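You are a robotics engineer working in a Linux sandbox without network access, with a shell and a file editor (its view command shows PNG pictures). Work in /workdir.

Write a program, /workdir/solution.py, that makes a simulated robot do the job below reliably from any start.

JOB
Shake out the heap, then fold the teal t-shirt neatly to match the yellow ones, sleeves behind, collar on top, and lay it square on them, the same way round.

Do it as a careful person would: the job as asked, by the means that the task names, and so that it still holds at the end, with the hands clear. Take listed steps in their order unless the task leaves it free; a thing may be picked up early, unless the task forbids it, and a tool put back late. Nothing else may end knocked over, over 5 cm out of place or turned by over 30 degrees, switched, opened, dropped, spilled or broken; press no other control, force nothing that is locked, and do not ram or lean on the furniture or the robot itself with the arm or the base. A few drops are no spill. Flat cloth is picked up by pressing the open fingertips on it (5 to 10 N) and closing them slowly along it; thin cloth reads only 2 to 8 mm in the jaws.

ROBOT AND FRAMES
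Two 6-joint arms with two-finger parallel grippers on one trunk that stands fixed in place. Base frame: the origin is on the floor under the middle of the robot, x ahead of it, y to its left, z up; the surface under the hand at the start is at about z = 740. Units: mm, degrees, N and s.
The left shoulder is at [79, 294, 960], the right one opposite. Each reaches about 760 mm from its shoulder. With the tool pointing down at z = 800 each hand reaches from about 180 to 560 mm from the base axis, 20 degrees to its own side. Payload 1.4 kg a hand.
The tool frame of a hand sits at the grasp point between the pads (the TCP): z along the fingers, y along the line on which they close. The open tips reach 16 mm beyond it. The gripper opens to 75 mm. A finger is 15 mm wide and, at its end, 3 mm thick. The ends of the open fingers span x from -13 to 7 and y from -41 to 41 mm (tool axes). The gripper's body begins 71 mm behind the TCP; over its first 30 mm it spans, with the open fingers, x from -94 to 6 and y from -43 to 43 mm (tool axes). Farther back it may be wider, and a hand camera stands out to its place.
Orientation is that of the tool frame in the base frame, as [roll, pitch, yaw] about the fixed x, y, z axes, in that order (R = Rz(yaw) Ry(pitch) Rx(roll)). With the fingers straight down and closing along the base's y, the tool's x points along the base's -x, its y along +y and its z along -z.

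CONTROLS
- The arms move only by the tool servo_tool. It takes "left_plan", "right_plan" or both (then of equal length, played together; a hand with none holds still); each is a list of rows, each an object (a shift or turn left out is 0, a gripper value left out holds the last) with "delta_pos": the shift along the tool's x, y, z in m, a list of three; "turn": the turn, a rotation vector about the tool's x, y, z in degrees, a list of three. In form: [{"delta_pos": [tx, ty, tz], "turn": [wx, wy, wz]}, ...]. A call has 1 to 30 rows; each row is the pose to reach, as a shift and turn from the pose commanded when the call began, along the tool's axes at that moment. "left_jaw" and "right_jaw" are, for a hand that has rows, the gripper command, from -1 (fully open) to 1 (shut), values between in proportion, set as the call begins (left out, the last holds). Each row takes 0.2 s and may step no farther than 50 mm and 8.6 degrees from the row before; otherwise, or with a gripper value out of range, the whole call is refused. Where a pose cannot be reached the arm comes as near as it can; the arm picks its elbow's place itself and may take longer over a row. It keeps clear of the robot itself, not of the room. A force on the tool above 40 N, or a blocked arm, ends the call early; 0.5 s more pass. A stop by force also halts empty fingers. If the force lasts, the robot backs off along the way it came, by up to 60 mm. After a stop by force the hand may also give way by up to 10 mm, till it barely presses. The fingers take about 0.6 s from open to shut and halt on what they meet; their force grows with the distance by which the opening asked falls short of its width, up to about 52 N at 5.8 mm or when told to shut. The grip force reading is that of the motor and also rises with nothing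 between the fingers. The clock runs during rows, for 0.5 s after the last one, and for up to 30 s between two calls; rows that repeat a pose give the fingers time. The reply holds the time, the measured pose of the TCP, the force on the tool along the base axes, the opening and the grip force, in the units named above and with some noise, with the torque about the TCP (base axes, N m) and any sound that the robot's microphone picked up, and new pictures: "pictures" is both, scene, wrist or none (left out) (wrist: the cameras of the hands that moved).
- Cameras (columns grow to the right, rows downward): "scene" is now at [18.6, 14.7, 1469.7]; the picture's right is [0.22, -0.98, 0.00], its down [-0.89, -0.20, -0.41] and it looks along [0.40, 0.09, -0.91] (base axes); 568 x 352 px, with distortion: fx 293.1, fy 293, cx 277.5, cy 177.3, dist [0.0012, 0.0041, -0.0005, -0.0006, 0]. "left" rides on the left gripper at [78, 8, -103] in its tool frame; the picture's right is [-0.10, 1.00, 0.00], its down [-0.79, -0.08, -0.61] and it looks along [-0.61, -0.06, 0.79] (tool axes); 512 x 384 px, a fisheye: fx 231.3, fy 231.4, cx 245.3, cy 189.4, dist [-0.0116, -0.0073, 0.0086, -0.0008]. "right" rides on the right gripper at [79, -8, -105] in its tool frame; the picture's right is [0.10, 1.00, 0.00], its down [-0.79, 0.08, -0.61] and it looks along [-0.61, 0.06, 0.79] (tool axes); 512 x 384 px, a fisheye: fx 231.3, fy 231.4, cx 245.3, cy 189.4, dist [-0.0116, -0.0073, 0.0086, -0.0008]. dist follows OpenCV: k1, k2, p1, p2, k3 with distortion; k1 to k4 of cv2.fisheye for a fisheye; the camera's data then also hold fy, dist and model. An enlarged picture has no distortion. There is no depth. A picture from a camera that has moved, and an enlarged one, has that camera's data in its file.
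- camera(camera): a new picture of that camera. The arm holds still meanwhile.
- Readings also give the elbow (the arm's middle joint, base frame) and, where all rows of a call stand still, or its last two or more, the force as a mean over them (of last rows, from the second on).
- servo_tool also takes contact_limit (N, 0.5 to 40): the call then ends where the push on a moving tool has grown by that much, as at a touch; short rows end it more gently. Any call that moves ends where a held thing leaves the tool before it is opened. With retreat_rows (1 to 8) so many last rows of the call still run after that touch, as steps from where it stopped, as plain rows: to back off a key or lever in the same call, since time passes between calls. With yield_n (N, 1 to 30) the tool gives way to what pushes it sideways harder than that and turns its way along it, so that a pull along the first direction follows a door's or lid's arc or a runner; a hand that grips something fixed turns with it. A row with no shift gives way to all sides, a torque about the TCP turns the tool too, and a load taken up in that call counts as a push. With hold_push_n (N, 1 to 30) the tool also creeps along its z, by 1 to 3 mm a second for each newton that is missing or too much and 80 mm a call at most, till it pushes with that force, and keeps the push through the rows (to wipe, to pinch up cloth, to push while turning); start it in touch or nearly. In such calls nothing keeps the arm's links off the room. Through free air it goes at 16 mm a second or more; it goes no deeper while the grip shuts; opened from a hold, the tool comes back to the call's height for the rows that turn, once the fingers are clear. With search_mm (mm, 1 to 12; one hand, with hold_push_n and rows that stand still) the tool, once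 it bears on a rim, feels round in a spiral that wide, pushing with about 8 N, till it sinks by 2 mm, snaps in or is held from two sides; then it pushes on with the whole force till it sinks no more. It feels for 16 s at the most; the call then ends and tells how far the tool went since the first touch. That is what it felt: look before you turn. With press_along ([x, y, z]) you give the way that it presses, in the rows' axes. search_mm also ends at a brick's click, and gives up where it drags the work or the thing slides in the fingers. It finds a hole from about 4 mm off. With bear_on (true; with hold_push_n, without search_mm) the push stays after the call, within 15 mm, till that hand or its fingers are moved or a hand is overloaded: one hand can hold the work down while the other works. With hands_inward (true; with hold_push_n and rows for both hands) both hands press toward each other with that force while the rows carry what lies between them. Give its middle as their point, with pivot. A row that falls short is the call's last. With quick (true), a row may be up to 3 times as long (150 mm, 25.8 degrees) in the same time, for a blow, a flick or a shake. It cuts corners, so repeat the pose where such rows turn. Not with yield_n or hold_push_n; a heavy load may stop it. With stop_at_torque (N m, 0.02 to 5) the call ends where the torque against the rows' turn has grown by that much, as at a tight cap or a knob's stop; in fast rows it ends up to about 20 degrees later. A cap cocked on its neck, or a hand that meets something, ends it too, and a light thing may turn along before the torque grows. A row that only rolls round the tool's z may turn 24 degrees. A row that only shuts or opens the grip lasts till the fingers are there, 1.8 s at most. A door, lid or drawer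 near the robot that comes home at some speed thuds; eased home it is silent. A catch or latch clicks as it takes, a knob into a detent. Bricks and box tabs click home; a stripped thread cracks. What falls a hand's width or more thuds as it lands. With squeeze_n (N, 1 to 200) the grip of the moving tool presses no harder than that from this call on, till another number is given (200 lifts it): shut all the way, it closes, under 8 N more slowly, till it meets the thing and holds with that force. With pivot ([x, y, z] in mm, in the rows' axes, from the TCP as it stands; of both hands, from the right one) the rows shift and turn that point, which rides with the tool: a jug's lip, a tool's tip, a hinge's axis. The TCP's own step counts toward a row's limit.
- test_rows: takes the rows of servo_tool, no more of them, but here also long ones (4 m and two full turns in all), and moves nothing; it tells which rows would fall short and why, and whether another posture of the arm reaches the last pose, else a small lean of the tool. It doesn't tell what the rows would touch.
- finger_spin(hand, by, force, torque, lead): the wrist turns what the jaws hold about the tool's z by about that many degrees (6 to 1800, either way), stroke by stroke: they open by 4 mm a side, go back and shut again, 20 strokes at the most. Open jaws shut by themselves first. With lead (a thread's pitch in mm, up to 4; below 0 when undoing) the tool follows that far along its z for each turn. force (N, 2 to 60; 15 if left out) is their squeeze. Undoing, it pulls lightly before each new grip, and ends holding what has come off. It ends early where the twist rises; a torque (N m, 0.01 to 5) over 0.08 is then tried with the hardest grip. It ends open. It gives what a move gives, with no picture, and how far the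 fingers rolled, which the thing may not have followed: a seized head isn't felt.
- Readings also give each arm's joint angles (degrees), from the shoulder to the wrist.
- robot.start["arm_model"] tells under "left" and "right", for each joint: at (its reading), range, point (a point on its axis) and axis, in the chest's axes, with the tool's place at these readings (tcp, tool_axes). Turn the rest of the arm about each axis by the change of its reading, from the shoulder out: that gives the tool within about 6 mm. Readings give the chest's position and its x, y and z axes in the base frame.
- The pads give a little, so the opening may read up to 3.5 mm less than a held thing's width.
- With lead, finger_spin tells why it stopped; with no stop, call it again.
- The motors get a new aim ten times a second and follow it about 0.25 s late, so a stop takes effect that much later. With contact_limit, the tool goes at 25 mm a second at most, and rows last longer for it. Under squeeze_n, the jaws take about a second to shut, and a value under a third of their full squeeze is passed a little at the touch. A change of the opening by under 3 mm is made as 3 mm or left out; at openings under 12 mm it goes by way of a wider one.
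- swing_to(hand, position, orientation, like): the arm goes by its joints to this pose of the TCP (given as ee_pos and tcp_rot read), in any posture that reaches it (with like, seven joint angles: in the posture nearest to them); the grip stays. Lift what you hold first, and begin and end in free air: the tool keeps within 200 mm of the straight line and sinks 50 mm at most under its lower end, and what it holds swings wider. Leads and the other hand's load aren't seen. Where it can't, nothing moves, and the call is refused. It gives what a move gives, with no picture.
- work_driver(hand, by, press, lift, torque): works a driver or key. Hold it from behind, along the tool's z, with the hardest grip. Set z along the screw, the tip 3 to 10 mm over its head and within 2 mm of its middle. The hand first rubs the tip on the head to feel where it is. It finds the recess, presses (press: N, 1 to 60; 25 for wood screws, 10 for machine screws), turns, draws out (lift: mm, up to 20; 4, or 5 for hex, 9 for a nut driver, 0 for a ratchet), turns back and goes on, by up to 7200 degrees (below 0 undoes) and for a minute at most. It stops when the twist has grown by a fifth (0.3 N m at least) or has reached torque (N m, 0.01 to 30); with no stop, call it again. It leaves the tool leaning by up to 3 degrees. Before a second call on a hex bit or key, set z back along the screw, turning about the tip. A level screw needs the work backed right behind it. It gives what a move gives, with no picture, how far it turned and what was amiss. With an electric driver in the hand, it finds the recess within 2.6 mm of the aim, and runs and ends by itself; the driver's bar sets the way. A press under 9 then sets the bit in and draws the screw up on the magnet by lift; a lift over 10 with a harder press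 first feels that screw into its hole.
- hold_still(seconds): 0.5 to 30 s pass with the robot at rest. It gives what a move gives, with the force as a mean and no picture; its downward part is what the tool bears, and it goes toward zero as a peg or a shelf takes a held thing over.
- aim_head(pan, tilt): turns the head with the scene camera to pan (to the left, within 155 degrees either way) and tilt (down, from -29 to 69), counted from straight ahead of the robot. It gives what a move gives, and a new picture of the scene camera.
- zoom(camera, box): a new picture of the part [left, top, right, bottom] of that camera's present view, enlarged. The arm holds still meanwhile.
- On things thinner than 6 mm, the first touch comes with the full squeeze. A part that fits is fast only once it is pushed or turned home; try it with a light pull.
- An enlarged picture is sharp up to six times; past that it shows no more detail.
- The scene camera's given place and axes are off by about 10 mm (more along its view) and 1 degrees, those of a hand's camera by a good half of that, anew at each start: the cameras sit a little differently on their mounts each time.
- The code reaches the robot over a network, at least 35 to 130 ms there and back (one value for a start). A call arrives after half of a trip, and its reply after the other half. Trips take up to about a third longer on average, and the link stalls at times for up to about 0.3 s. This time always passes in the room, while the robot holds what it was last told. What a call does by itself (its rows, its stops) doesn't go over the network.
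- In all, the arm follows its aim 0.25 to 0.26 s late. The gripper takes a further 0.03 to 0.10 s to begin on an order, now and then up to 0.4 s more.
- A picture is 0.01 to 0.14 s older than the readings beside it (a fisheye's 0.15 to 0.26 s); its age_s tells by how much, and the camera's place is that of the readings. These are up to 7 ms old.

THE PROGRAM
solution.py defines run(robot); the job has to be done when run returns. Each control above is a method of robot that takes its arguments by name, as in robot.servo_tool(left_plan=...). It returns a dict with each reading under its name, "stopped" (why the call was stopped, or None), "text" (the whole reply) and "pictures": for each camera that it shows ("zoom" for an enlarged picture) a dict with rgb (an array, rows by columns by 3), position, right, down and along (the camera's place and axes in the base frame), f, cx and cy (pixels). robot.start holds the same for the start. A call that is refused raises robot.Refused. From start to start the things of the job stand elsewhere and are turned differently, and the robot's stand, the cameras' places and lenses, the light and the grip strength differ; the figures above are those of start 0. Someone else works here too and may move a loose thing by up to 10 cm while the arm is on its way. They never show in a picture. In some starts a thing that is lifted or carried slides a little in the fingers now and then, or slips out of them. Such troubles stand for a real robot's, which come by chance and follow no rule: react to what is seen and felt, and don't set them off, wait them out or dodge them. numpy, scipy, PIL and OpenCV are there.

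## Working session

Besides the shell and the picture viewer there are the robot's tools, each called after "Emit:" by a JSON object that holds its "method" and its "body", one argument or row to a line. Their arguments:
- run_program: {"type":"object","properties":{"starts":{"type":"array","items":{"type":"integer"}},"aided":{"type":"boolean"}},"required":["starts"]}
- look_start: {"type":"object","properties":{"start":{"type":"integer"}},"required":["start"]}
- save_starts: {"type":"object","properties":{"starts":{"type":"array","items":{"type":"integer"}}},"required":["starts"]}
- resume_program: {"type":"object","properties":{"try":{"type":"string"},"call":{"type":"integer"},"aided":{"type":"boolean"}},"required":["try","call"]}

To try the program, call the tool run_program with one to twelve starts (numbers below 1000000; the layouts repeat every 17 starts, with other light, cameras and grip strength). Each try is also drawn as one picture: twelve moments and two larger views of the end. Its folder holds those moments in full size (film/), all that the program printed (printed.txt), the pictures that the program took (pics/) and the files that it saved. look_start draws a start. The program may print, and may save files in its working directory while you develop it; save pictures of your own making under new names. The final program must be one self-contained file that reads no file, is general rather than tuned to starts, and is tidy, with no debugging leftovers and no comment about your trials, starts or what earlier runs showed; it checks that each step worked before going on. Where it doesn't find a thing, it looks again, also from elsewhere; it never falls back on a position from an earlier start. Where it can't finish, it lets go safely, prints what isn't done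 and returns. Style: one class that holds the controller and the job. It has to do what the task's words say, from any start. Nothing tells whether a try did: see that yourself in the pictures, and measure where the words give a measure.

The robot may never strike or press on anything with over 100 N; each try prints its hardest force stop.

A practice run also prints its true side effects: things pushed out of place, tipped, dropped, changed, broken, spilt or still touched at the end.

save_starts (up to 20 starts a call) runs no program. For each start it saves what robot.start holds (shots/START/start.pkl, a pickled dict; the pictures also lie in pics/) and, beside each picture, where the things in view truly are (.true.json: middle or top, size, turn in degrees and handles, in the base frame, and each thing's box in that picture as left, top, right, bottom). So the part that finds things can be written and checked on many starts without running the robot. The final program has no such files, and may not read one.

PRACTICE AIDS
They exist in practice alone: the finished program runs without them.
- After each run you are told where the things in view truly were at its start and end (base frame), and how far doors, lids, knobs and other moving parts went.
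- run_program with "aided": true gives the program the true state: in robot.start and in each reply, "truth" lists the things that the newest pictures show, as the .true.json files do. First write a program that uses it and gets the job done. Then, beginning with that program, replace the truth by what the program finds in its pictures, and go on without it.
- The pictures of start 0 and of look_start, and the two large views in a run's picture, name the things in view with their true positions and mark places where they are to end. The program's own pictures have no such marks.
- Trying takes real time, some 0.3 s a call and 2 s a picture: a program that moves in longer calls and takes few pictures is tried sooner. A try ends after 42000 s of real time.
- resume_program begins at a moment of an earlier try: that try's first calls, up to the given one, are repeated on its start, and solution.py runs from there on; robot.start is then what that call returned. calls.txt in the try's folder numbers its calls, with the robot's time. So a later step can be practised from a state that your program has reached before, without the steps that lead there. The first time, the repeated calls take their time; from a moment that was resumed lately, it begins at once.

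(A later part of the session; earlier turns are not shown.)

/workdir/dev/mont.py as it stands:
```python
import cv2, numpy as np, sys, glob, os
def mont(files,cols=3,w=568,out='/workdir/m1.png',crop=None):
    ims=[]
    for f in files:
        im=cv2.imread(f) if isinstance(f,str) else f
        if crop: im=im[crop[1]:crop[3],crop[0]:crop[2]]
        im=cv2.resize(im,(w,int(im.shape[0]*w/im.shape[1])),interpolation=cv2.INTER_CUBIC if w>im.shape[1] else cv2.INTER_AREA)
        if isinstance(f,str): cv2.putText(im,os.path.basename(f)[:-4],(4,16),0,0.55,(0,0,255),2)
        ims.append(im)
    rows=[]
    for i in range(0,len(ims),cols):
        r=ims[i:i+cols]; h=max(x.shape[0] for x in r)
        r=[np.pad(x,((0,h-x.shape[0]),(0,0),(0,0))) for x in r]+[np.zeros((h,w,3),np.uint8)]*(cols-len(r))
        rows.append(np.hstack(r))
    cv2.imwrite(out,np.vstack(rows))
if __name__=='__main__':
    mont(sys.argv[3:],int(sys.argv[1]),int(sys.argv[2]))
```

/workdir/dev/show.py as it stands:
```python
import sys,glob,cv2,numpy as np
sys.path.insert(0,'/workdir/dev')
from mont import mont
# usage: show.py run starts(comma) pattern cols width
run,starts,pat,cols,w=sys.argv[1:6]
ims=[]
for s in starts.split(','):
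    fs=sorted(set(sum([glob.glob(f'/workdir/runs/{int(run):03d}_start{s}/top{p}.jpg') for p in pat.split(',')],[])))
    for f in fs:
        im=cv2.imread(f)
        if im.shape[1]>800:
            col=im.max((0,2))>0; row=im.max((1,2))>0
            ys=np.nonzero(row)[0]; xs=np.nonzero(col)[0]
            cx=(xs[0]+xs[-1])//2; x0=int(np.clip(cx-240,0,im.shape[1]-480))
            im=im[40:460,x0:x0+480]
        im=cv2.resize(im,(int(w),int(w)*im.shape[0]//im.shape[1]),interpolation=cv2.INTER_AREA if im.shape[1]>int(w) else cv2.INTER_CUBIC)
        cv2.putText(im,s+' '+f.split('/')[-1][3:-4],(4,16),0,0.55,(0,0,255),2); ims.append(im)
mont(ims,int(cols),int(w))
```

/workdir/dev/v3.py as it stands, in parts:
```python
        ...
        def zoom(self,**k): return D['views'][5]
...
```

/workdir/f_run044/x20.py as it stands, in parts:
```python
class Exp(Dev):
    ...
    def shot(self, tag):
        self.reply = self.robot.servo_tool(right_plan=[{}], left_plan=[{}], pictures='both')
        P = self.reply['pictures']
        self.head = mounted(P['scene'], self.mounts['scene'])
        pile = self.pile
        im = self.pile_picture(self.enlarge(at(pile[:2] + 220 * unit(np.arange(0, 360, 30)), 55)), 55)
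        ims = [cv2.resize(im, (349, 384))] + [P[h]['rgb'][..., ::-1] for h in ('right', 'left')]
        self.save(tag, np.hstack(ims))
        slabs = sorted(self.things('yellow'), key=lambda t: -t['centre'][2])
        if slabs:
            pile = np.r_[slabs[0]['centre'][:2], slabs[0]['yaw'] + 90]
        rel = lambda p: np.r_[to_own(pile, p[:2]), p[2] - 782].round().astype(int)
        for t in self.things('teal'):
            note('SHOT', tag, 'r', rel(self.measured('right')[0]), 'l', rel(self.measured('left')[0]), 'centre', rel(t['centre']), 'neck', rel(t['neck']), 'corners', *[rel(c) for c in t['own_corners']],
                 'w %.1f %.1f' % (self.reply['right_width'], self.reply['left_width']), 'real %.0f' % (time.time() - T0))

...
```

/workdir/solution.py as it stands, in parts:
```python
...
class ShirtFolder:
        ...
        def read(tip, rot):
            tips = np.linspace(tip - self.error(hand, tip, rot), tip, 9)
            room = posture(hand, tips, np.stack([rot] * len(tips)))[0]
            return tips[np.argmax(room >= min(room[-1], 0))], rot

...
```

View /workdir/m1.png

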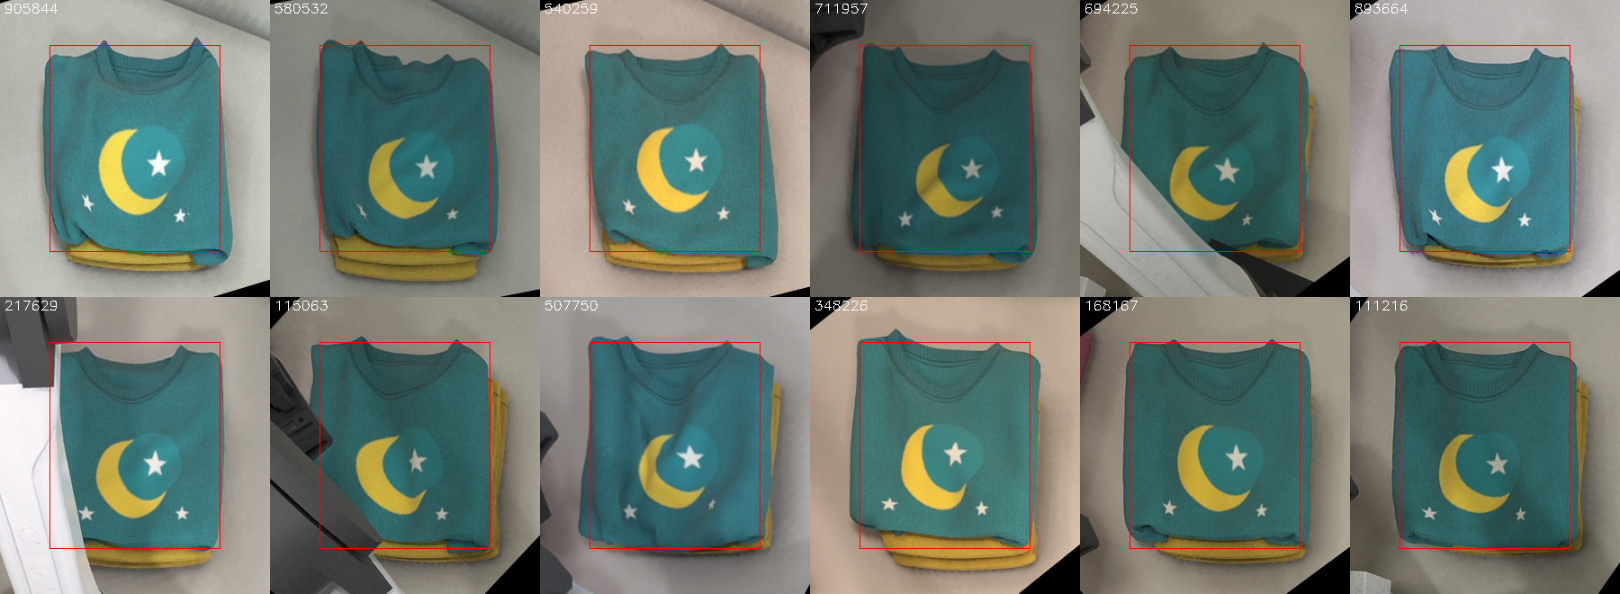

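```bash
cd /workdir; sed -n 14,110p runs/045_start507750/calls.txt | sed 's/servo_tool/S/' | tr '\n' ';'; echo; ls runs/045_start507750/pics/*zoom.png | wc -l; python3 dev/show.py 045 507750 'pics/*zoom.png' 7 228
```

```text
14 18.5 s zoom;15 25.9 s S;16 27.1 s S;17 27.9 s S;18 28.9 s S;19 30.0 s S;20 31.0 s S;21 36.6 s S;22 37.7 s S;23 40.8 s S;24 41.8 s S;25 44.9 s S;26 51.9 s S;27 56.0 s S;28 57.0 s S;29 61.5 s S;30 63.0 s aim_head;31 63.2 s zoom;32 65.3 s aim_head;33 65.4 s zoom;34 67.0 s aim_head;35 67.2 s zoom;36 72.1 s S;37 73.2 s S;38 74.0 s S;39 75.1 s S;40 76.1 s S;41 77.2 s S;42 82.8 s S;43 83.8 s S;44 88.7 s S;45 91.5 s S;46 98.5 s S;47 101.5 s S;48 102.6 s S;49 107.1 s S;50 108.2 s aim_head;51 108.4 s zoom;52 113.5 s S;53 114.7 s S;54 115.6 s S;55 116.6 s S;56 117.7 s S;57 118.7 s S;58 120.1 s S;59 121.2 s S;60 124.6 s S;61 126.7 s S;62 134.8 s S;63 135.8 s S;64 138.5 s S;65 139.7 s aim_head;66 139.9 s zoom;67 146.9 s S;68 148.1 s S;69 149.1 s S;70 150.3 s S;71 151.6 s S;72 152.8 s S;73 153.9 s S;74 155.1 s S;75 160.4 s S;76 163.2 s S;77 170.3 s S;78 173.1 s S;79 174.1 s S;80 178.6 s S;81 179.7 s aim_head;82 179.8 s zoom;83 184.6 s S;84 185.8 s S;85 186.6 s S;86 187.6 s S;87 188.7 s S;88 189.7 s S;89 195.3 s S;90 196.4 s S;91 199.6 s S;92 201.6 s S;93 209.6 s S;94 210.6 s S;95 213.3 s S;96 214.4 s aim_head;97 214.6 s zoom;98 222.6 s S;99 223.9 s S;100 224.8 s S;101 226.0 s S;102 227.3 s S;103 228.6 s S;104 234.2 s S;105 235.9 s S;106 240.6 s S;107 242.6 s S;108 243.9 s aim_head;109 244.0 s zoom;110 252.1 s S;
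28Traceback (most recent call last):
  File "/workdir/dev/show.py", line 18, in <module>
    mont(ims,int(cols),int(w))
    ~~~~^^^^^^^^^^^^^^^^^^^^^^
  File "/workdir/dev/mont.py", line 15, in mont
    cv2.imwrite(out,np.vstack(rows))
                    ~~~~~~~~~^^^^^^
    return _nx.concatenate(arrs, 0, dtype=dtype, casting=casting)
           ~~~~~~~~~~~~~~~^^^^^^^^^^^^^^^^^^^^^^^^^^^^^^^^^^^^^^^
ValueError: need at least one array to concatenate
```

View /workdir/m1.png

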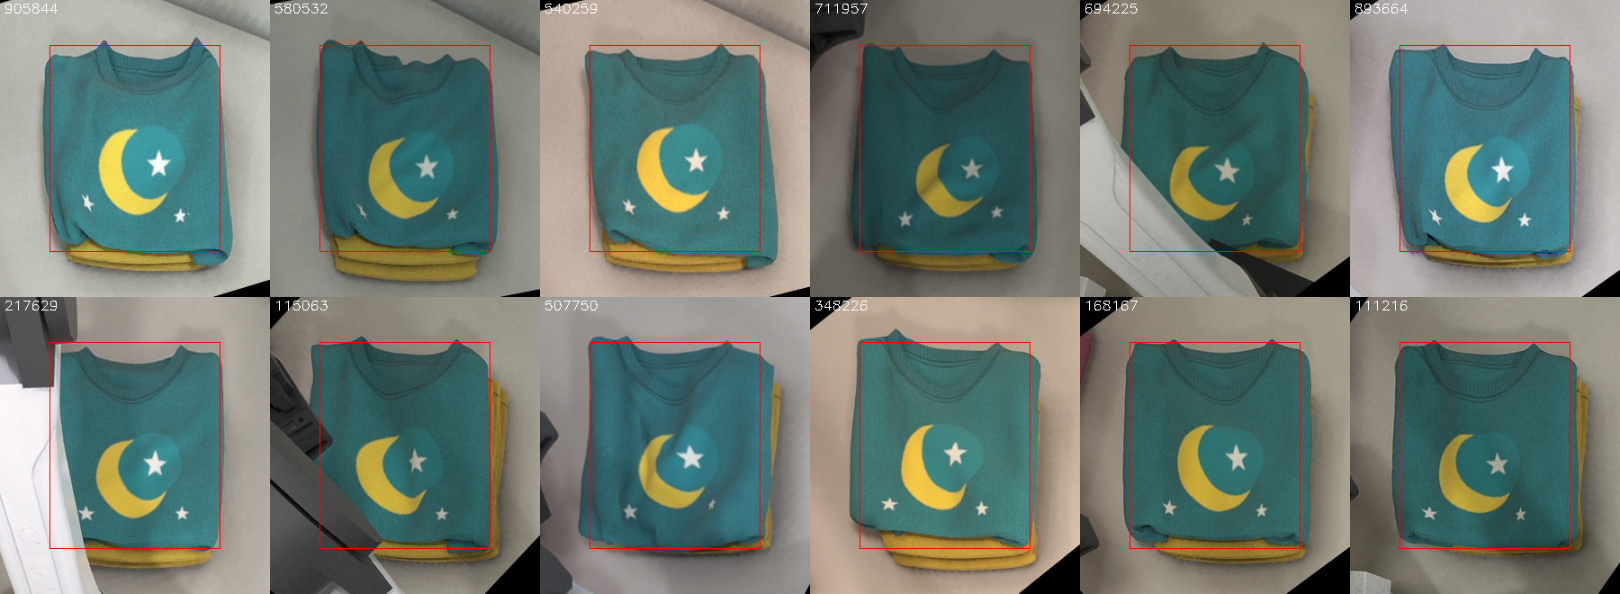

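View /workdir/runs/045_start507750/film.png

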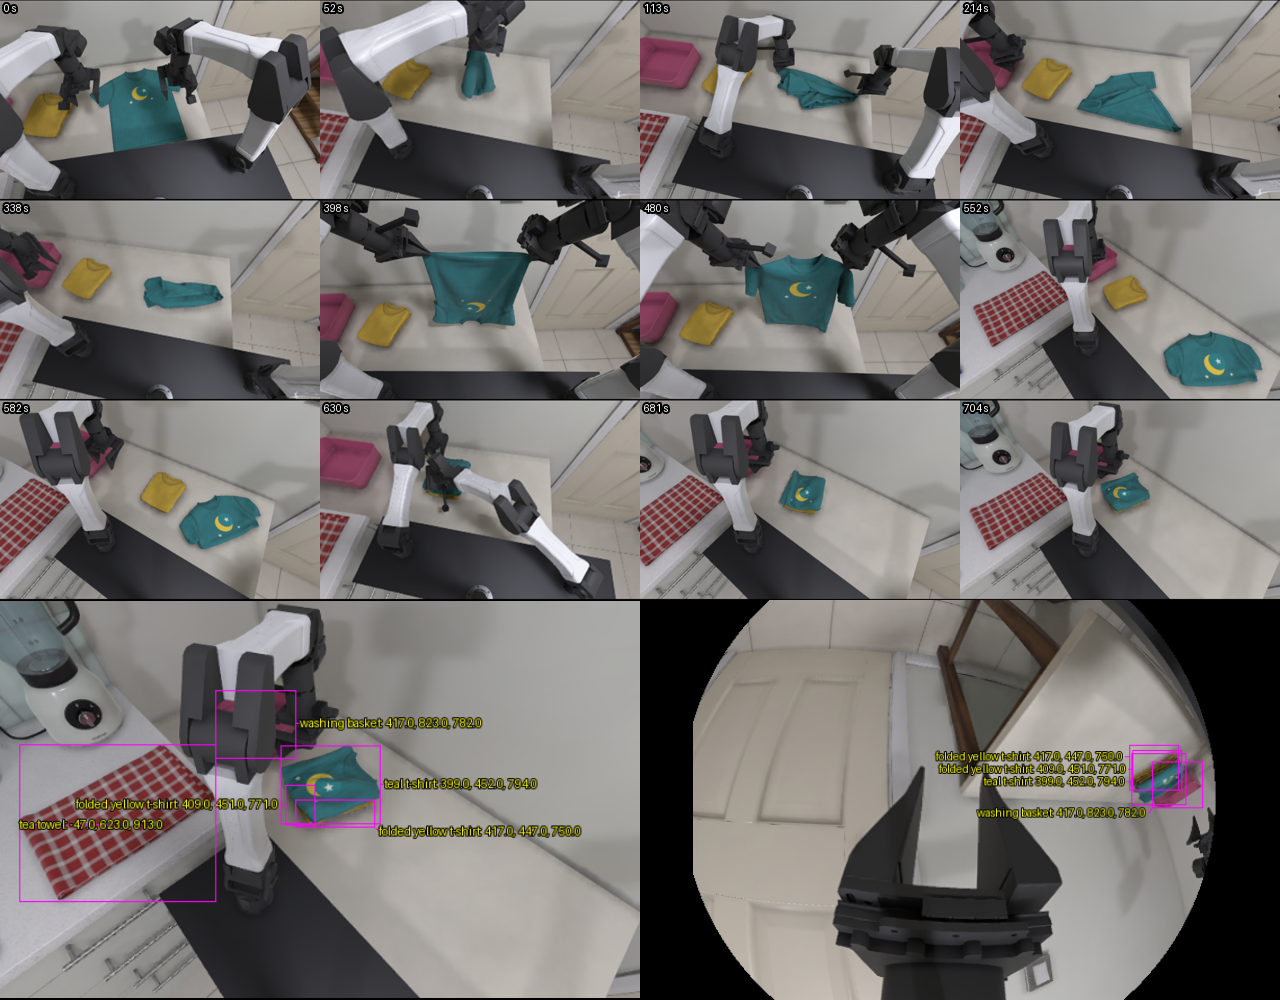

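```bash
cd /workdir; grep -n "open(\|imwrite\|imread\|truth\|pickle\|^class \|^import\|^from\|print(" solution.py; python3 - <<'E'
import ast,re
s=open('/workdir/solution.py').read(); t=ast.parse(s)
names=[n.name for n in ast.walk(t) if isinstance(n,ast.FunctionDef)]+[x.id for n in t.body if isinstance(n,ast.Assign) for g in n.targets for x in ast.walk(g) if isinstance(x,ast.Name)]
print('unused',[n for n in names if len(re.findall(r'\b'+n+r'\b',s))<2], 'longest',max(map(len,s.splitlines())))
E
```

```text
8:import re
9:from contextlib import suppress
11:import cv2
12:import numpy as np
13:from scipy import ndimage
14:from scipy.optimize import least_squares
15:from scipy.spatial.transform import Rotation
315:class ShirtFolder:
726:    def find_print(rgb, cells):
1120:    def lies_open(self, pose, leeway):
1144:                found = self.find_print(rgb, cells)
1146:                if found and share > 0.79 and self.lies_open(pose, 11 * openings):
1366:        found = self.find_print(rgb, cells)
1433:        found, collar, skew = self.find_print(rgb, cells), 0, 0
1482:                print("Trouble:", trouble)
1496:                print("Not yet right:", "; ".join(self.faults))
1499:        print("Not done: " + "; ".join(self.faults) if self.faults else "The t-shirt lies folded on the pile.")
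unused ['run', '__init__'] longest 120
```

Emit:
{"method": "run_program", "body": {
  "starts": [76550,279736,678241,43713,877105,527078,668593,946296,798789,293169,773254,428513]
}}

```text
start 76550: the program ran to its end; ended at 330 s after 161 calls; force stops 0; side effects: none; picture: runs/046_start76550/film.png
truly, at the start (base frame, mm): teal t-shirt middle [322.0, -147.0, 772.0], its own corners (two of the hem, then the upper outer ends) [[244.0, -135.0, 741.0], [316.0, -141.0, 741.0], [350.0, -253.0, 741.0], [284.0, -60.0, 741.0]], the middle of its top edge [400.0, -186.0, 745.0], 20% lying open; folded yellow t-shirt middle [566.0, 278.0, 771.0], turned -81.0 degrees; folded yellow t-shirt middle [576.0, 285.0, 750.0], turned -84.0 degrees
truly, at the end (base frame, mm): teal t-shirt middle [538.0, 268.0, 795.0], its own corners (two of the hem, then the upper outer ends) [[600.0, 317.0, 783.0], [614.0, 251.0, 788.0], [543.0, 302.0, 783.0], [555.0, 281.0, 789.0]], the middle of its top edge [655.0, 291.0, 783.0], 30% lying open; tea towel middle [123.0, 664.0, 913.0], its own corners [[262.0, 518.0, 911.0], [262.0, 523.0, 913.0], [255.0, 524.0, 914.0], [250.0, 525.0, 916.0]], 27% lying open; blender speed dial middle [227.0, 866.0, 995.0], turned to 0.0 degrees (shut 0.0, open 120.0); folded yellow t-shirt middle [553.0, 271.0, 771.0], turned -76.0 degrees; folded yellow t-shirt middle [557.0, 273.0, 750.0], turned -78.0 degrees; top kitchen unit drawer middle [1.0, 770.0, 787.0], slid to 0.0 (shut 0.0, open 475.0)
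truly, parts that move: blender speed dial turns from 0 (shut) to 120 (open) degrees: 0 at the start, 0 to 0 on the way, 0 at the end; top kitchen unit drawer slides from 0 (shut) to 475 (open) mm: 0 at the start, 0 to 0 on the way, 0 at the end
The t-shirt lies folded on the pile.

start 279736: the program ran to its end; ended at 200 s after 112 calls; force stops 0; side effects: none; picture: runs/046_start279736/film.png
truly, at the start (base frame, mm): teal t-shirt middle [412.0, 133.0, 742.0], its own corners (two of the hem, then the upper outer ends) [[165.0, 276.0, 742.0], [197.0, -55.0, 742.0], [550.0, -108.0, 743.0], [502.0, 395.0, 743.0]], the middle of its top edge [614.0, 152.0, 742.0], 100% lying open; folded yellow t-shirt middle [306.0, 492.0, 771.0], turned -72.0 degrees; folded yellow t-shirt middle [315.0, 505.0, 750.0], turned -75.0 degrees
truly, at the end (base frame, mm): teal t-shirt middle [317.0, 491.0, 793.0], its own corners (two of the hem, then the upper outer ends) [[382.0, 584.0, 783.0], [421.0, 497.0, 783.0], [312.0, 534.0, 783.0], [322.0, 508.0, 786.0]], the middle of its top edge [427.0, 524.0, 788.0], 30% lying open; folded yellow t-shirt middle [324.0, 487.0, 771.0], turned -69.0 degrees; folded yellow t-shirt middle [334.0, 494.0, 750.0], turned -71.0 degrees
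The t-shirt lies folded on the pile.

start 678241: the program ran to its end; ended at 189 s after 102 calls; force stops 1, the hardest at 40 N; side effects: none; picture: runs/046_start678241/film.png
truly, at the start (base frame, mm): teal t-shirt middle [451.0, -39.0, 742.0], its own corners (two of the hem, then the upper outer ends) [[243.0, 156.0, 742.0], [200.0, -174.0, 742.0], [532.0, -304.0, 743.0], [597.0, 196.0, 743.0]], the middle of its top edge [652.0, -65.0, 742.0], 100% lying open; folded yellow t-shirt middle [498.0, 355.0, 771.0], turned -112.0 degrees; folded yellow t-shirt middle [508.0, 354.0, 750.0], turned -115.0 degrees
truly, at the end (base frame, mm): teal t-shirt middle [494.0, 334.0, 792.0], its own corners (two of the hem, then the upper outer ends) [[575.0, 311.0, 783.0], [570.0, 277.0, 783.0], [551.0, 360.0, 783.0], [471.0, 295.0, 791.0]], the middle of its top edge [601.0, 293.0, 783.0], 29% lying open; tea towel middle [88.0, 612.0, 913.0], its own corners [[241.0, 480.0, 911.0], [240.0, 485.0, 913.0], [233.0, 484.0, 914.0], [229.0, 485.0, 916.0]], 27% lying open; folded yellow t-shirt middle [504.0, 340.0, 771.0], turned -110.0 degrees; folded yellow t-shirt middle [498.0, 339.0, 750.0], turned -109.0 degrees; blender speed dial middle [172.0, 823.0, 995.0], turned to 0.0 degrees (shut 0.0, open 120.0); washing basket middle [576.0, 742.0, 782.0], turned -96.0 degrees; blender middle [183.0, 915.0, 985.0], turned -6.0 degrees
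truly, parts that move: blender speed dial turns from 0 (shut) to 120 (open) degrees: 0 at the start, 0 to 0 on the way, 0 at the end
Trouble: stopped in row 5 (left hand): the force on the tool passed its limit at 40 N (the readings are from after the stop); the commanded pose is now the measured one
The t-shirt lies folded on the pile.

start 43713: the program ran to its end; ended at 165 s after 86 calls; force stops 0; side effects: none; picture: runs/046_start43713/film.png
truly, at the start (base frame, mm): teal t-shirt middle [467.0, -36.0, 742.0], its own corners (two of the hem, then the upper outer ends) [[263.0, 163.0, 742.0], [213.0, -166.0, 742.0], [542.0, -303.0, 743.0], [618.0, 196.0, 743.0]], the middle of its top edge [667.0, -67.0, 742.0], 100% lying open; folded yellow t-shirt middle [439.0, 417.0, 771.0], turned -98.0 degrees; folded yellow t-shirt middle [451.0, 420.0, 750.0], turned -101.0 degrees
truly, at the end (base frame, mm): teal t-shirt middle [439.0, 403.0, 792.0], its own corners (two of the hem, then the upper outer ends) [[545.0, 409.0, 783.0], [530.0, 337.0, 783.0], [464.0, 423.0, 783.0], [441.0, 362.0, 788.0]], the middle of its top edge [548.0, 396.0, 787.0], 29% lying open; tea towel middle [123.0, 665.0, 913.0], its own corners [[264.0, 520.0, 911.0], [263.0, 525.0, 913.0], [256.0, 526.0, 914.0], [252.0, 527.0, 916.0]], 27% lying open; folded yellow t-shirt middle [441.0, 405.0, 771.0], turned -97.0 degrees; folded yellow t-shirt middle [452.0, 409.0, 750.0], turned -97.0 degrees; blender speed dial middle [225.0, 868.0, 995.0], turned to 0.0 degrees (shut 0.0, open 120.0)
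truly, parts that move: blender speed dial turns from 0 (shut) to 120 (open) degrees: 0 at the start, 0 to 0 on the way, 0 at the end
The t-shirt lies folded on the pile.

start 877105: the program ran to its end; ended at 195 s after 108 calls; force stops 0; side effects: none; picture: runs/046_start877105/film.png
truly, at the start (base frame, mm): teal t-shirt middle [480.0, 156.0, 742.0], its own corners (two of the hem, then the upper outer ends) [[244.0, 317.0, 742.0], [252.0, -16.0, 742.0], [600.0, -93.0, 743.0], [588.0, 411.0, 743.0]], the middle of its top edge [682.0, 161.0, 742.0], 100% lying open; folded yellow t-shirt middle [379.0, 601.0, 771.0], turned -85.0 degrees; folded yellow t-shirt middle [389.0, 606.0, 750.0], turned -87.0 degrees
truly, at the end (base frame, mm): teal t-shirt middle [392.0, 600.0, 792.0], its own corners (two of the hem, then the upper outer ends) [[499.0, 671.0, 783.0], [487.0, 601.0, 783.0], [401.0, 648.0, 783.0], [400.0, 577.0, 791.0]], the middle of its top edge [499.0, 618.0, 789.0], 29% lying open; folded yellow t-shirt middle [408.0, 594.0, 771.0], turned -78.0 degrees; folded yellow t-shirt middle [418.0, 604.0, 750.0], turned -79.0 degrees; tea towel middle [-36.0, 743.0, 913.0], its own corners [[137.0, 640.0, 911.0], [135.0, 644.0, 913.0], [128.0, 643.0, 914.0], [124.0, 643.0, 916.0]], 27% lying open
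truly, parts that move: blender speed dial turns from 0 (shut) to 120 (open) degrees: 0 at the start, 0 to 0 on the way, 0 at the end
The t-shirt lies folded on the pile.

start 527078: the program ran to its end; ended at 209 s after 109 calls; force stops 0; side effects: none; picture: runs/046_start527078/film.png
truly, at the start (base frame, mm): teal t-shirt middle [436.0, -10.0, 742.0], its own corners (two of the hem, then the upper outer ends) [[247.0, 204.0, 742.0], [173.0, -121.0, 742.0], [491.0, -282.0, 743.0], [604.0, 210.0, 743.0]], the middle of its top edge [633.0, -55.0, 742.0], 100% lying open; folded yellow t-shirt middle [530.0, 466.0, 771.0], turned -120.0 degrees; folded yellow t-shirt middle [539.0, 465.0, 750.0], turned -122.0 degrees
truly, at the end (base frame, mm): teal t-shirt middle [503.0, 472.0, 793.0], its own corners (two of the hem, then the upper outer ends) [[604.0, 455.0, 783.0], [555.0, 440.0, 785.0], [533.0, 514.0, 783.0], [506.0, 436.0, 792.0]], the middle of its top edge [613.0, 421.0, 783.0], 29% lying open; tea towel middle [155.0, 720.0, 913.0], its own corners [[291.0, 571.0, 911.0], [290.0, 576.0, 913.0], [284.0, 576.0, 914.0], [279.0, 578.0, 916.0]], 27% lying open; folded yellow t-shirt middle [522.0, 463.0, 771.0], turned -114.0 degrees; folded yellow t-shirt middle [523.0, 454.0, 750.0], turned -114.0 degrees; blender speed dial middle [263.0, 920.0, 995.0], turned to 0.0 degrees (shut 0.0, open 120.0)
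truly, parts that move: blender speed dial turns from 0 (shut) to 120 (open) degrees: 0 at the start, 0 to 0 on the way, 0 at the end; top kitchen unit drawer slides from 0 (shut) to 475 (open) mm: 0 at the start, 0 to 0 on the way, 0 at the end
The t-shirt lies folded on the pile.

start 668593: the program ran to its end; ended at 218 s after 116 calls; force stops 0; side effects: none; picture: runs/046_start668593/film.png
truly, at the start (base frame, mm): teal t-shirt middle [461.0, 77.0, 742.0], its own corners (two of the hem, then the upper outer ends) [[220.0, 230.0, 742.0], [239.0, -102.0, 742.0], [589.0, -169.0, 743.0], [561.0, 335.0, 743.0]], the middle of its top edge [663.0, 88.0, 742.0], 100% lying open; folded yellow t-shirt middle [441.0, 492.0, 771.0], turned -57.0 degrees; folded yellow t-shirt middle [448.0, 497.0, 750.0], turned -60.0 degrees
truly, at the end (base frame, mm): teal t-shirt middle [437.0, 471.0, 793.0], its own corners (two of the hem, then the upper outer ends) [[517.0, 555.0, 783.0], [508.0, 500.0, 783.0], [432.0, 516.0, 783.0], [478.0, 459.0, 791.0]], the middle of its top edge [529.0, 534.0, 792.0], 29% lying open; folded yellow t-shirt middle [440.0, 477.0, 771.0], turned -58.0 degrees; folded yellow t-shirt middle [446.0, 479.0, 750.0], turned -59.0 degrees; tea towel middle [-61.0, 650.0, 913.0], its own corners [[116.0, 552.0, 911.0], [113.0, 556.0, 913.0], [107.0, 555.0, 914.0], [102.0, 554.0, 916.0]], 27% lying open
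truly, parts that move: blender speed dial turns from 0 (shut) to 120 (open) degrees: 0 at the start, 0 to 0 on the way, 0 at the end
The t-shirt lies folded on the pile.

start 946296: the program ran to its end; ended at 242 s after 137 calls; force stops 1, the hardest at 40 N; side effects: none; picture: runs/046_start946296/film.png
truly, at the start (base frame, mm): teal t-shirt middle [469.0, 25.0, 742.0], its own corners (two of the hem, then the upper outer ends) [[226.0, 174.0, 742.0], [250.0, -158.0, 742.0], [601.0, -218.0, 742.0], [565.0, 285.0, 743.0]], the middle of its top edge [671.0, 40.0, 742.0], 100% lying open; folded yellow t-shirt middle [420.0, 485.0, 771.0], turned -75.0 degrees; folded yellow t-shirt middle [430.0, 497.0, 750.0], turned -78.0 degrees
truly, at the end (base frame, mm): teal t-shirt middle [408.0, 474.0, 793.0], its own corners (two of the hem, then the upper outer ends) [[481.0, 502.0, 783.0], [510.0, 455.0, 783.0], [440.0, 505.0, 782.0], [432.0, 448.0, 787.0]], the middle of its top edge [511.0, 512.0, 787.0], 30% lying open; folded yellow t-shirt middle [413.0, 476.0, 771.0], turned -75.0 degrees; folded yellow t-shirt middle [423.0, 485.0, 750.0], turned -76.0 degrees; tea towel middle [-36.0, 629.0, 913.0], its own corners [[137.0, 526.0, 911.0], [135.0, 530.0, 913.0], [129.0, 529.0, 914.0], [124.0, 529.0, 916.0]], 27% lying open; washing basket middle [421.0, 842.0, 782.0], turned -86.0 degrees
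truly, parts that move: blender speed dial turns from 0 (shut) to 120 (open) degrees: 0 at the start, 0 to 0 on the way, 0 at the end
Trouble: stopped in row 1 (right hand): the force on the tool passed its limit at 40 N (the readings are from after the stop); the commanded pose is now the measured one
Not yet right: the t-shirt does not lie folded on the pile
The t-shirt lies folded on the pile.

start 798789: the program ran to its end; ended at 187 s after 99 calls; force stops 0; side effects: none; picture: runs/046_start798789/film.png
truly, at the start (base frame, mm): teal t-shirt middle [436.0, -10.0, 742.0], its own corners (two of the hem, then the upper outer ends) [[247.0, 204.0, 742.0], [173.0, -121.0, 742.0], [491.0, -282.0, 743.0], [604.0, 210.0, 743.0]], the middle of its top edge [633.0, -55.0, 742.0], 100% lying open; folded yellow t-shirt middle [530.0, 466.0, 771.0], turned -120.0 degrees
truly, at the end (base frame, mm): teal t-shirt middle [515.0, 466.0, 792.0], its own corners (two of the hem, then the upper outer ends) [[611.0, 440.0, 783.0], [582.0, 396.0, 783.0], [547.0, 502.0, 783.0], [509.0, 442.0, 788.0]], the middle of its top edge [612.0, 401.0, 789.0], 30% lying open; tea towel middle [155.0, 720.0, 913.0], its own corners [[291.0, 571.0, 911.0], [290.0, 576.0, 913.0], [284.0, 576.0, 914.0], [279.0, 578.0, 916.0]], 27% lying open; folded yellow t-shirt middle [529.0, 456.0, 771.0], turned -119.0 degrees; folded yellow t-shirt middle [536.0, 448.0, 750.0], turned -118.0 degrees; blender speed dial middle [263.0, 920.0, 995.0], turned to 0.0 degrees (shut 0.0, open 120.0)
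truly, parts that move: blender speed dial turns from 0 (shut) to 120 (open) degrees: 0 at the start, 0 to 0 on the way, 0 at the end
The t-shirt lies folded on the pile.

start 293169: the program ran to its end; ended at 188 s after 98 calls; force stops 0; side effects: none; picture: runs/046_start293169/film.png
truly, at the start (base frame, mm): teal t-shirt middle [468.0, 53.0, 742.0], its own corners (two of the hem, then the upper outer ends) [[232.0, 213.0, 742.0], [241.0, -119.0, 742.0], [590.0, -196.0, 743.0], [576.0, 308.0, 743.0]], the middle of its top edge [671.0, 59.0, 742.0], 100% lying open; folded yellow t-shirt middle [389.0, 464.0, 771.0], turned -82.0 degrees; folded yellow t-shirt middle [400.0, 473.0, 750.0], turned -85.0 degrees
truly, at the end (base frame, mm): teal t-shirt middle [395.0, 461.0, 793.0], its own corners (two of the hem, then the upper outer ends) [[492.0, 492.0, 783.0], [484.0, 437.0, 783.0], [410.0, 502.0, 783.0], [410.0, 432.0, 799.0]], the middle of its top edge [508.0, 477.0, 786.0], 29% lying open; folded yellow t-shirt middle [415.0, 459.0, 771.0], turned -78.0 degrees; folded yellow t-shirt middle [426.0, 469.0, 750.0], turned -78.0 degrees; tea towel middle [-16.0, 658.0, 913.0], its own corners [[156.0, 553.0, 911.0], [154.0, 557.0, 913.0], [147.0, 556.0, 914.0], [143.0, 556.0, 916.0]], 27% lying open; washing basket middle [444.0, 865.0, 782.0], turned -87.0 degrees
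truly, parts that move: blender speed dial turns from 0 (shut) to 120 (open) degrees: 0 at the start, 0 to 0 on the way, 0 at the end
The t-shirt lies folded on the pile.

start 773254: the program ran to its end; ended at 174 s after 94 calls; force stops 0; side effects: none; picture: runs/046_start773254/film.png
truly, at the start (base frame, mm): teal t-shirt middle [451.0, -39.0, 742.0], its own corners (two of the hem, then the upper outer ends) [[243.0, 156.0, 742.0], [200.0, -174.0, 742.0], [532.0, -304.0, 743.0], [597.0, 196.0, 743.0]], the middle of its top edge [652.0, -65.0, 742.0], 100% lying open; folded yellow t-shirt middle [498.0, 355.0, 771.0], turned -112.0 degrees; folded yellow t-shirt middle [508.0, 354.0, 750.0], turned -115.0 degrees
truly, at the end (base frame, mm): teal t-shirt middle [485.0, 334.0, 792.0], its own corners (two of the hem, then the upper outer ends) [[574.0, 322.0, 783.0], [562.0, 261.0, 783.0], [543.0, 344.0, 783.0], [469.0, 310.0, 787.0]], the middle of its top edge [593.0, 304.0, 784.0], 30% lying open; tea towel middle [88.0, 612.0, 913.0], its own corners [[241.0, 480.0, 911.0], [240.0, 485.0, 913.0], [233.0, 484.0, 914.0], [229.0, 485.0, 916.0]], 27% lying open; folded yellow t-shirt middle [493.0, 341.0, 771.0], turned -110.0 degrees; folded yellow t-shirt middle [498.0, 336.0, 750.0], turned -109.0 degrees; blender speed dial middle [172.0, 823.0, 995.0], turned to 0.0 degrees (shut 0.0, open 120.0); washing basket middle [576.0, 742.0, 782.0], turned -96.0 degrees; blender middle [183.0, 915.0, 985.0], turned -6.0 degrees
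truly, parts that move: blender speed dial turns from 0 (shut) to 120 (open) degrees: 0 at the start, 0 to 0 on the way, 0 at the end
The t-shirt lies folded on the pile.

start 428513: the program ran to its end; ended at 1196 s after 592 calls; force stops 0; side effects: none; picture: runs/046_start428513/film.png
truly, at the start (base frame, mm): teal t-shirt middle [415.0, 19.0, 742.0], its own corners (two of the hem, then the upper outer ends) [[170.0, 164.0, 742.0], [199.0, -168.0, 742.0], [552.0, -223.0, 743.0], [507.0, 280.0, 743.0]], the middle of its top edge [617.0, 36.0, 742.0], 100% lying open; folded yellow t-shirt middle [408.0, 464.0, 771.0], turned -105.0 degrees; folded yellow t-shirt middle [417.0, 466.0, 750.0], turned -108.0 degrees
truly, at the end (base frame, mm): teal t-shirt middle [409.0, 451.0, 794.0], its own corners (two of the hem, then the upper outer ends) [[498.0, 436.0, 783.0], [498.0, 398.0, 783.0], [426.0, 493.0, 782.0], [409.0, 417.0, 790.0]], the middle of its top edge [514.0, 427.0, 789.0], 28% lying open; folded yellow t-shirt middle [416.0, 454.0, 771.0], turned -102.0 degrees; folded yellow t-shirt middle [423.0, 448.0, 750.0], turned -103.0 degrees; tea towel middle [-47.0, 623.0, 913.0], its own corners [[124.0, 515.0, 911.0], [122.0, 520.0, 913.0], [115.0, 518.0, 914.0], [111.0, 518.0, 916.0]], 27% lying open; washing basket middle [417.0, 823.0, 782.0], turned -88.0 degrees
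truly, parts that move: blender speed dial turns from 0 (shut) to 120 (open) degrees: 0 at the start, 0 to 0 on the way, 0 at the end
Trouble: the t-shirt does not lie evenly halved
Not yet right: the t-shirt does not lie folded on the pile
Not yet right: the t-shirt is not the pile's size
Trouble: the cloth slipped out of the fingers
Not yet right: the t-shirt does not lie folded on the pile
Not yet right: the t-shirt is off the pile's edges
The t-shirt lies folded on the pile.
```

```bash
cd /workdir; cat > dev/true_046.txt <<'E'
76550 553 271 -76
279736 324 487 -69
678241 504 340 -110
43713 441 405 -97
877105 408 594 -78
527078 522 463 -114
668593 440 477 -58
946296 413 476 -75
798789 529 456 -119
293169 415 459 -78
773254 493 341 -110
428513 416 454 -102
E
python3 dev/final.py 046; echo; sed -n 75,102p runs/046_start678241/calls.txt | sed 's/servo_tool/S/' | tr '\n' ';'; echo; echo; sed -n 44,90p runs/046_start946296/calls.txt | sed 's/servo_tool/S/' | tr '\n' ';'; cat > dev/zooms.py <<'E'
import sys,glob,cv2,os,numpy as np
fs=sorted(glob.glob('/workdir/runs/%s/pics/*zoom.png'%sys.argv[1]))[int(sys.argv[2]):int(sys.argv[3])]
ims=[]
for f in fs:
    im=cv2.imread(f); k=min(264/im.shape[1],170/im.shape[0]); im=cv2.resize(im,None,fx=k,fy=k,interpolation=cv2.INTER_AREA); o=np.zeros((172,266,3),np.uint8); o[:im.shape[0],:im.shape[1]]=im
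    cv2.putText(o,os.path.basename(f)[:3],(4,14),0,0.5,(0,0,255),2); ims.append(o)
while len(ims)%6: ims.append(ims[0]*0)
cv2.imwrite('/workdir/m2.png',np.vstack([np.hstack(ims[i:i+6]) for i in range(0,len(ims),6)]))
E
python3 dev/zooms.py 046_start428513 1 49
```

```text
76550 median edges near/far [-117.   93.] right/left [-99.  99.] extremes [-120.  115. -100.  101.]
279736 median edges near/far [-100.  113.] right/left [-97. 100.] extremes [-107.  126. -100.  103.]
678241 median edges near/far [-105.  106.] right/left [-105.   86.] extremes [-109.  115. -114.   95.]
43713 median edges near/far [-99. 108.] right/left [-105.   99.] extremes [-103.  118. -110.  101.]
877105 median edges near/far [-114.   97.] right/left [-90. 104.] extremes [-121.  115.  -90.  107.]
527078 median edges near/far [-116.   95.] right/left [-96.  99.] extremes [-130.  107. -101.  102.]
668593 median edges near/far [-103.  107.] right/left [-99.  94.] extremes [-114.  123. -102.   96.]
946296 median edges near/far [-107.  101.] right/left [-101.  102.] extremes [-117.  115. -102.  105.]
798789 median edges near/far [-109.  102.] right/left [-98. 103.] extremes [-120.  112. -101.  107.]
293169 median edges near/far [-119.   91.] right/left [-94. 101.] extremes [-123.  106.  -99.  108.]
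773254 median edges near/far [-107.  104.] right/left [-113.   88.] extremes [-109.  115. -119.   94.]
428513 median edges near/far [-104.  101.] right/left [-97.  93.] extremes [-114.  123. -101.   94.]

75 146.0 s S;76 147.8 s S;77 149.4 s S;78 150.5 s S;79 153.3 s S;80 154.1 s swing_to;81 157.2 s S;82 158.8 s S;83 159.9 s S;84 161.5 s S;85 163.1 s S;86 164.4 s S;87 165.6 s S;88 167.8 s S;89 168.8 s aim_head;90 168.9 s zoom;91 173.1 s S;92 174.7 s S;93 176.4 s S;94 178.0 s S;95 179.6 s S;96 181.1 s S;97 182.5 s S;98 183.5 s S;99 186.3 s S;100 187.4 s aim_head;101 188.5 s aim_head;102 188.6 s zoom;

44 76.9 s aim_head;45 77.0 s zoom;46 80.1 s S;47 81.5 s S;48 83.2 s S;49 86.2 s S;50 87.4 s S;51 90.2 s S;52 91.8 s aim_head;53 92.9 s aim_head;54 93.1 s zoom;55 94.8 s aim_head;56 95.0 s zoom;57 104.5 s S;58 105.5 s S;59 106.4 s S;60 107.4 s S;61 108.4 s S;62 109.6 s S;63 111.4 s S;64 112.6 s S;65 117.1 s S;66 117.9 s swing_to;67 118.8 s swing_to;68 120.1 s aim_head;69 120.2 s zoom;70 122.1 s aim_head;71 122.2 s zoom;72 124.2 s aim_head;73 125.3 s aim_head;74 125.5 s zoom;75 127.2 s aim_head;76 127.4 s zoom;77 136.5 s S;78 137.7 s S;79 138.5 s S;80 139.5 s S;81 140.6 s S;82 141.6 s S;83 144.2 s S;84 145.3 s S;85 146.6 s S;86 147.4 s S;87 148.3 s S;88 149.3 s S;89 150.3 s S;90 153.1 s S;
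```

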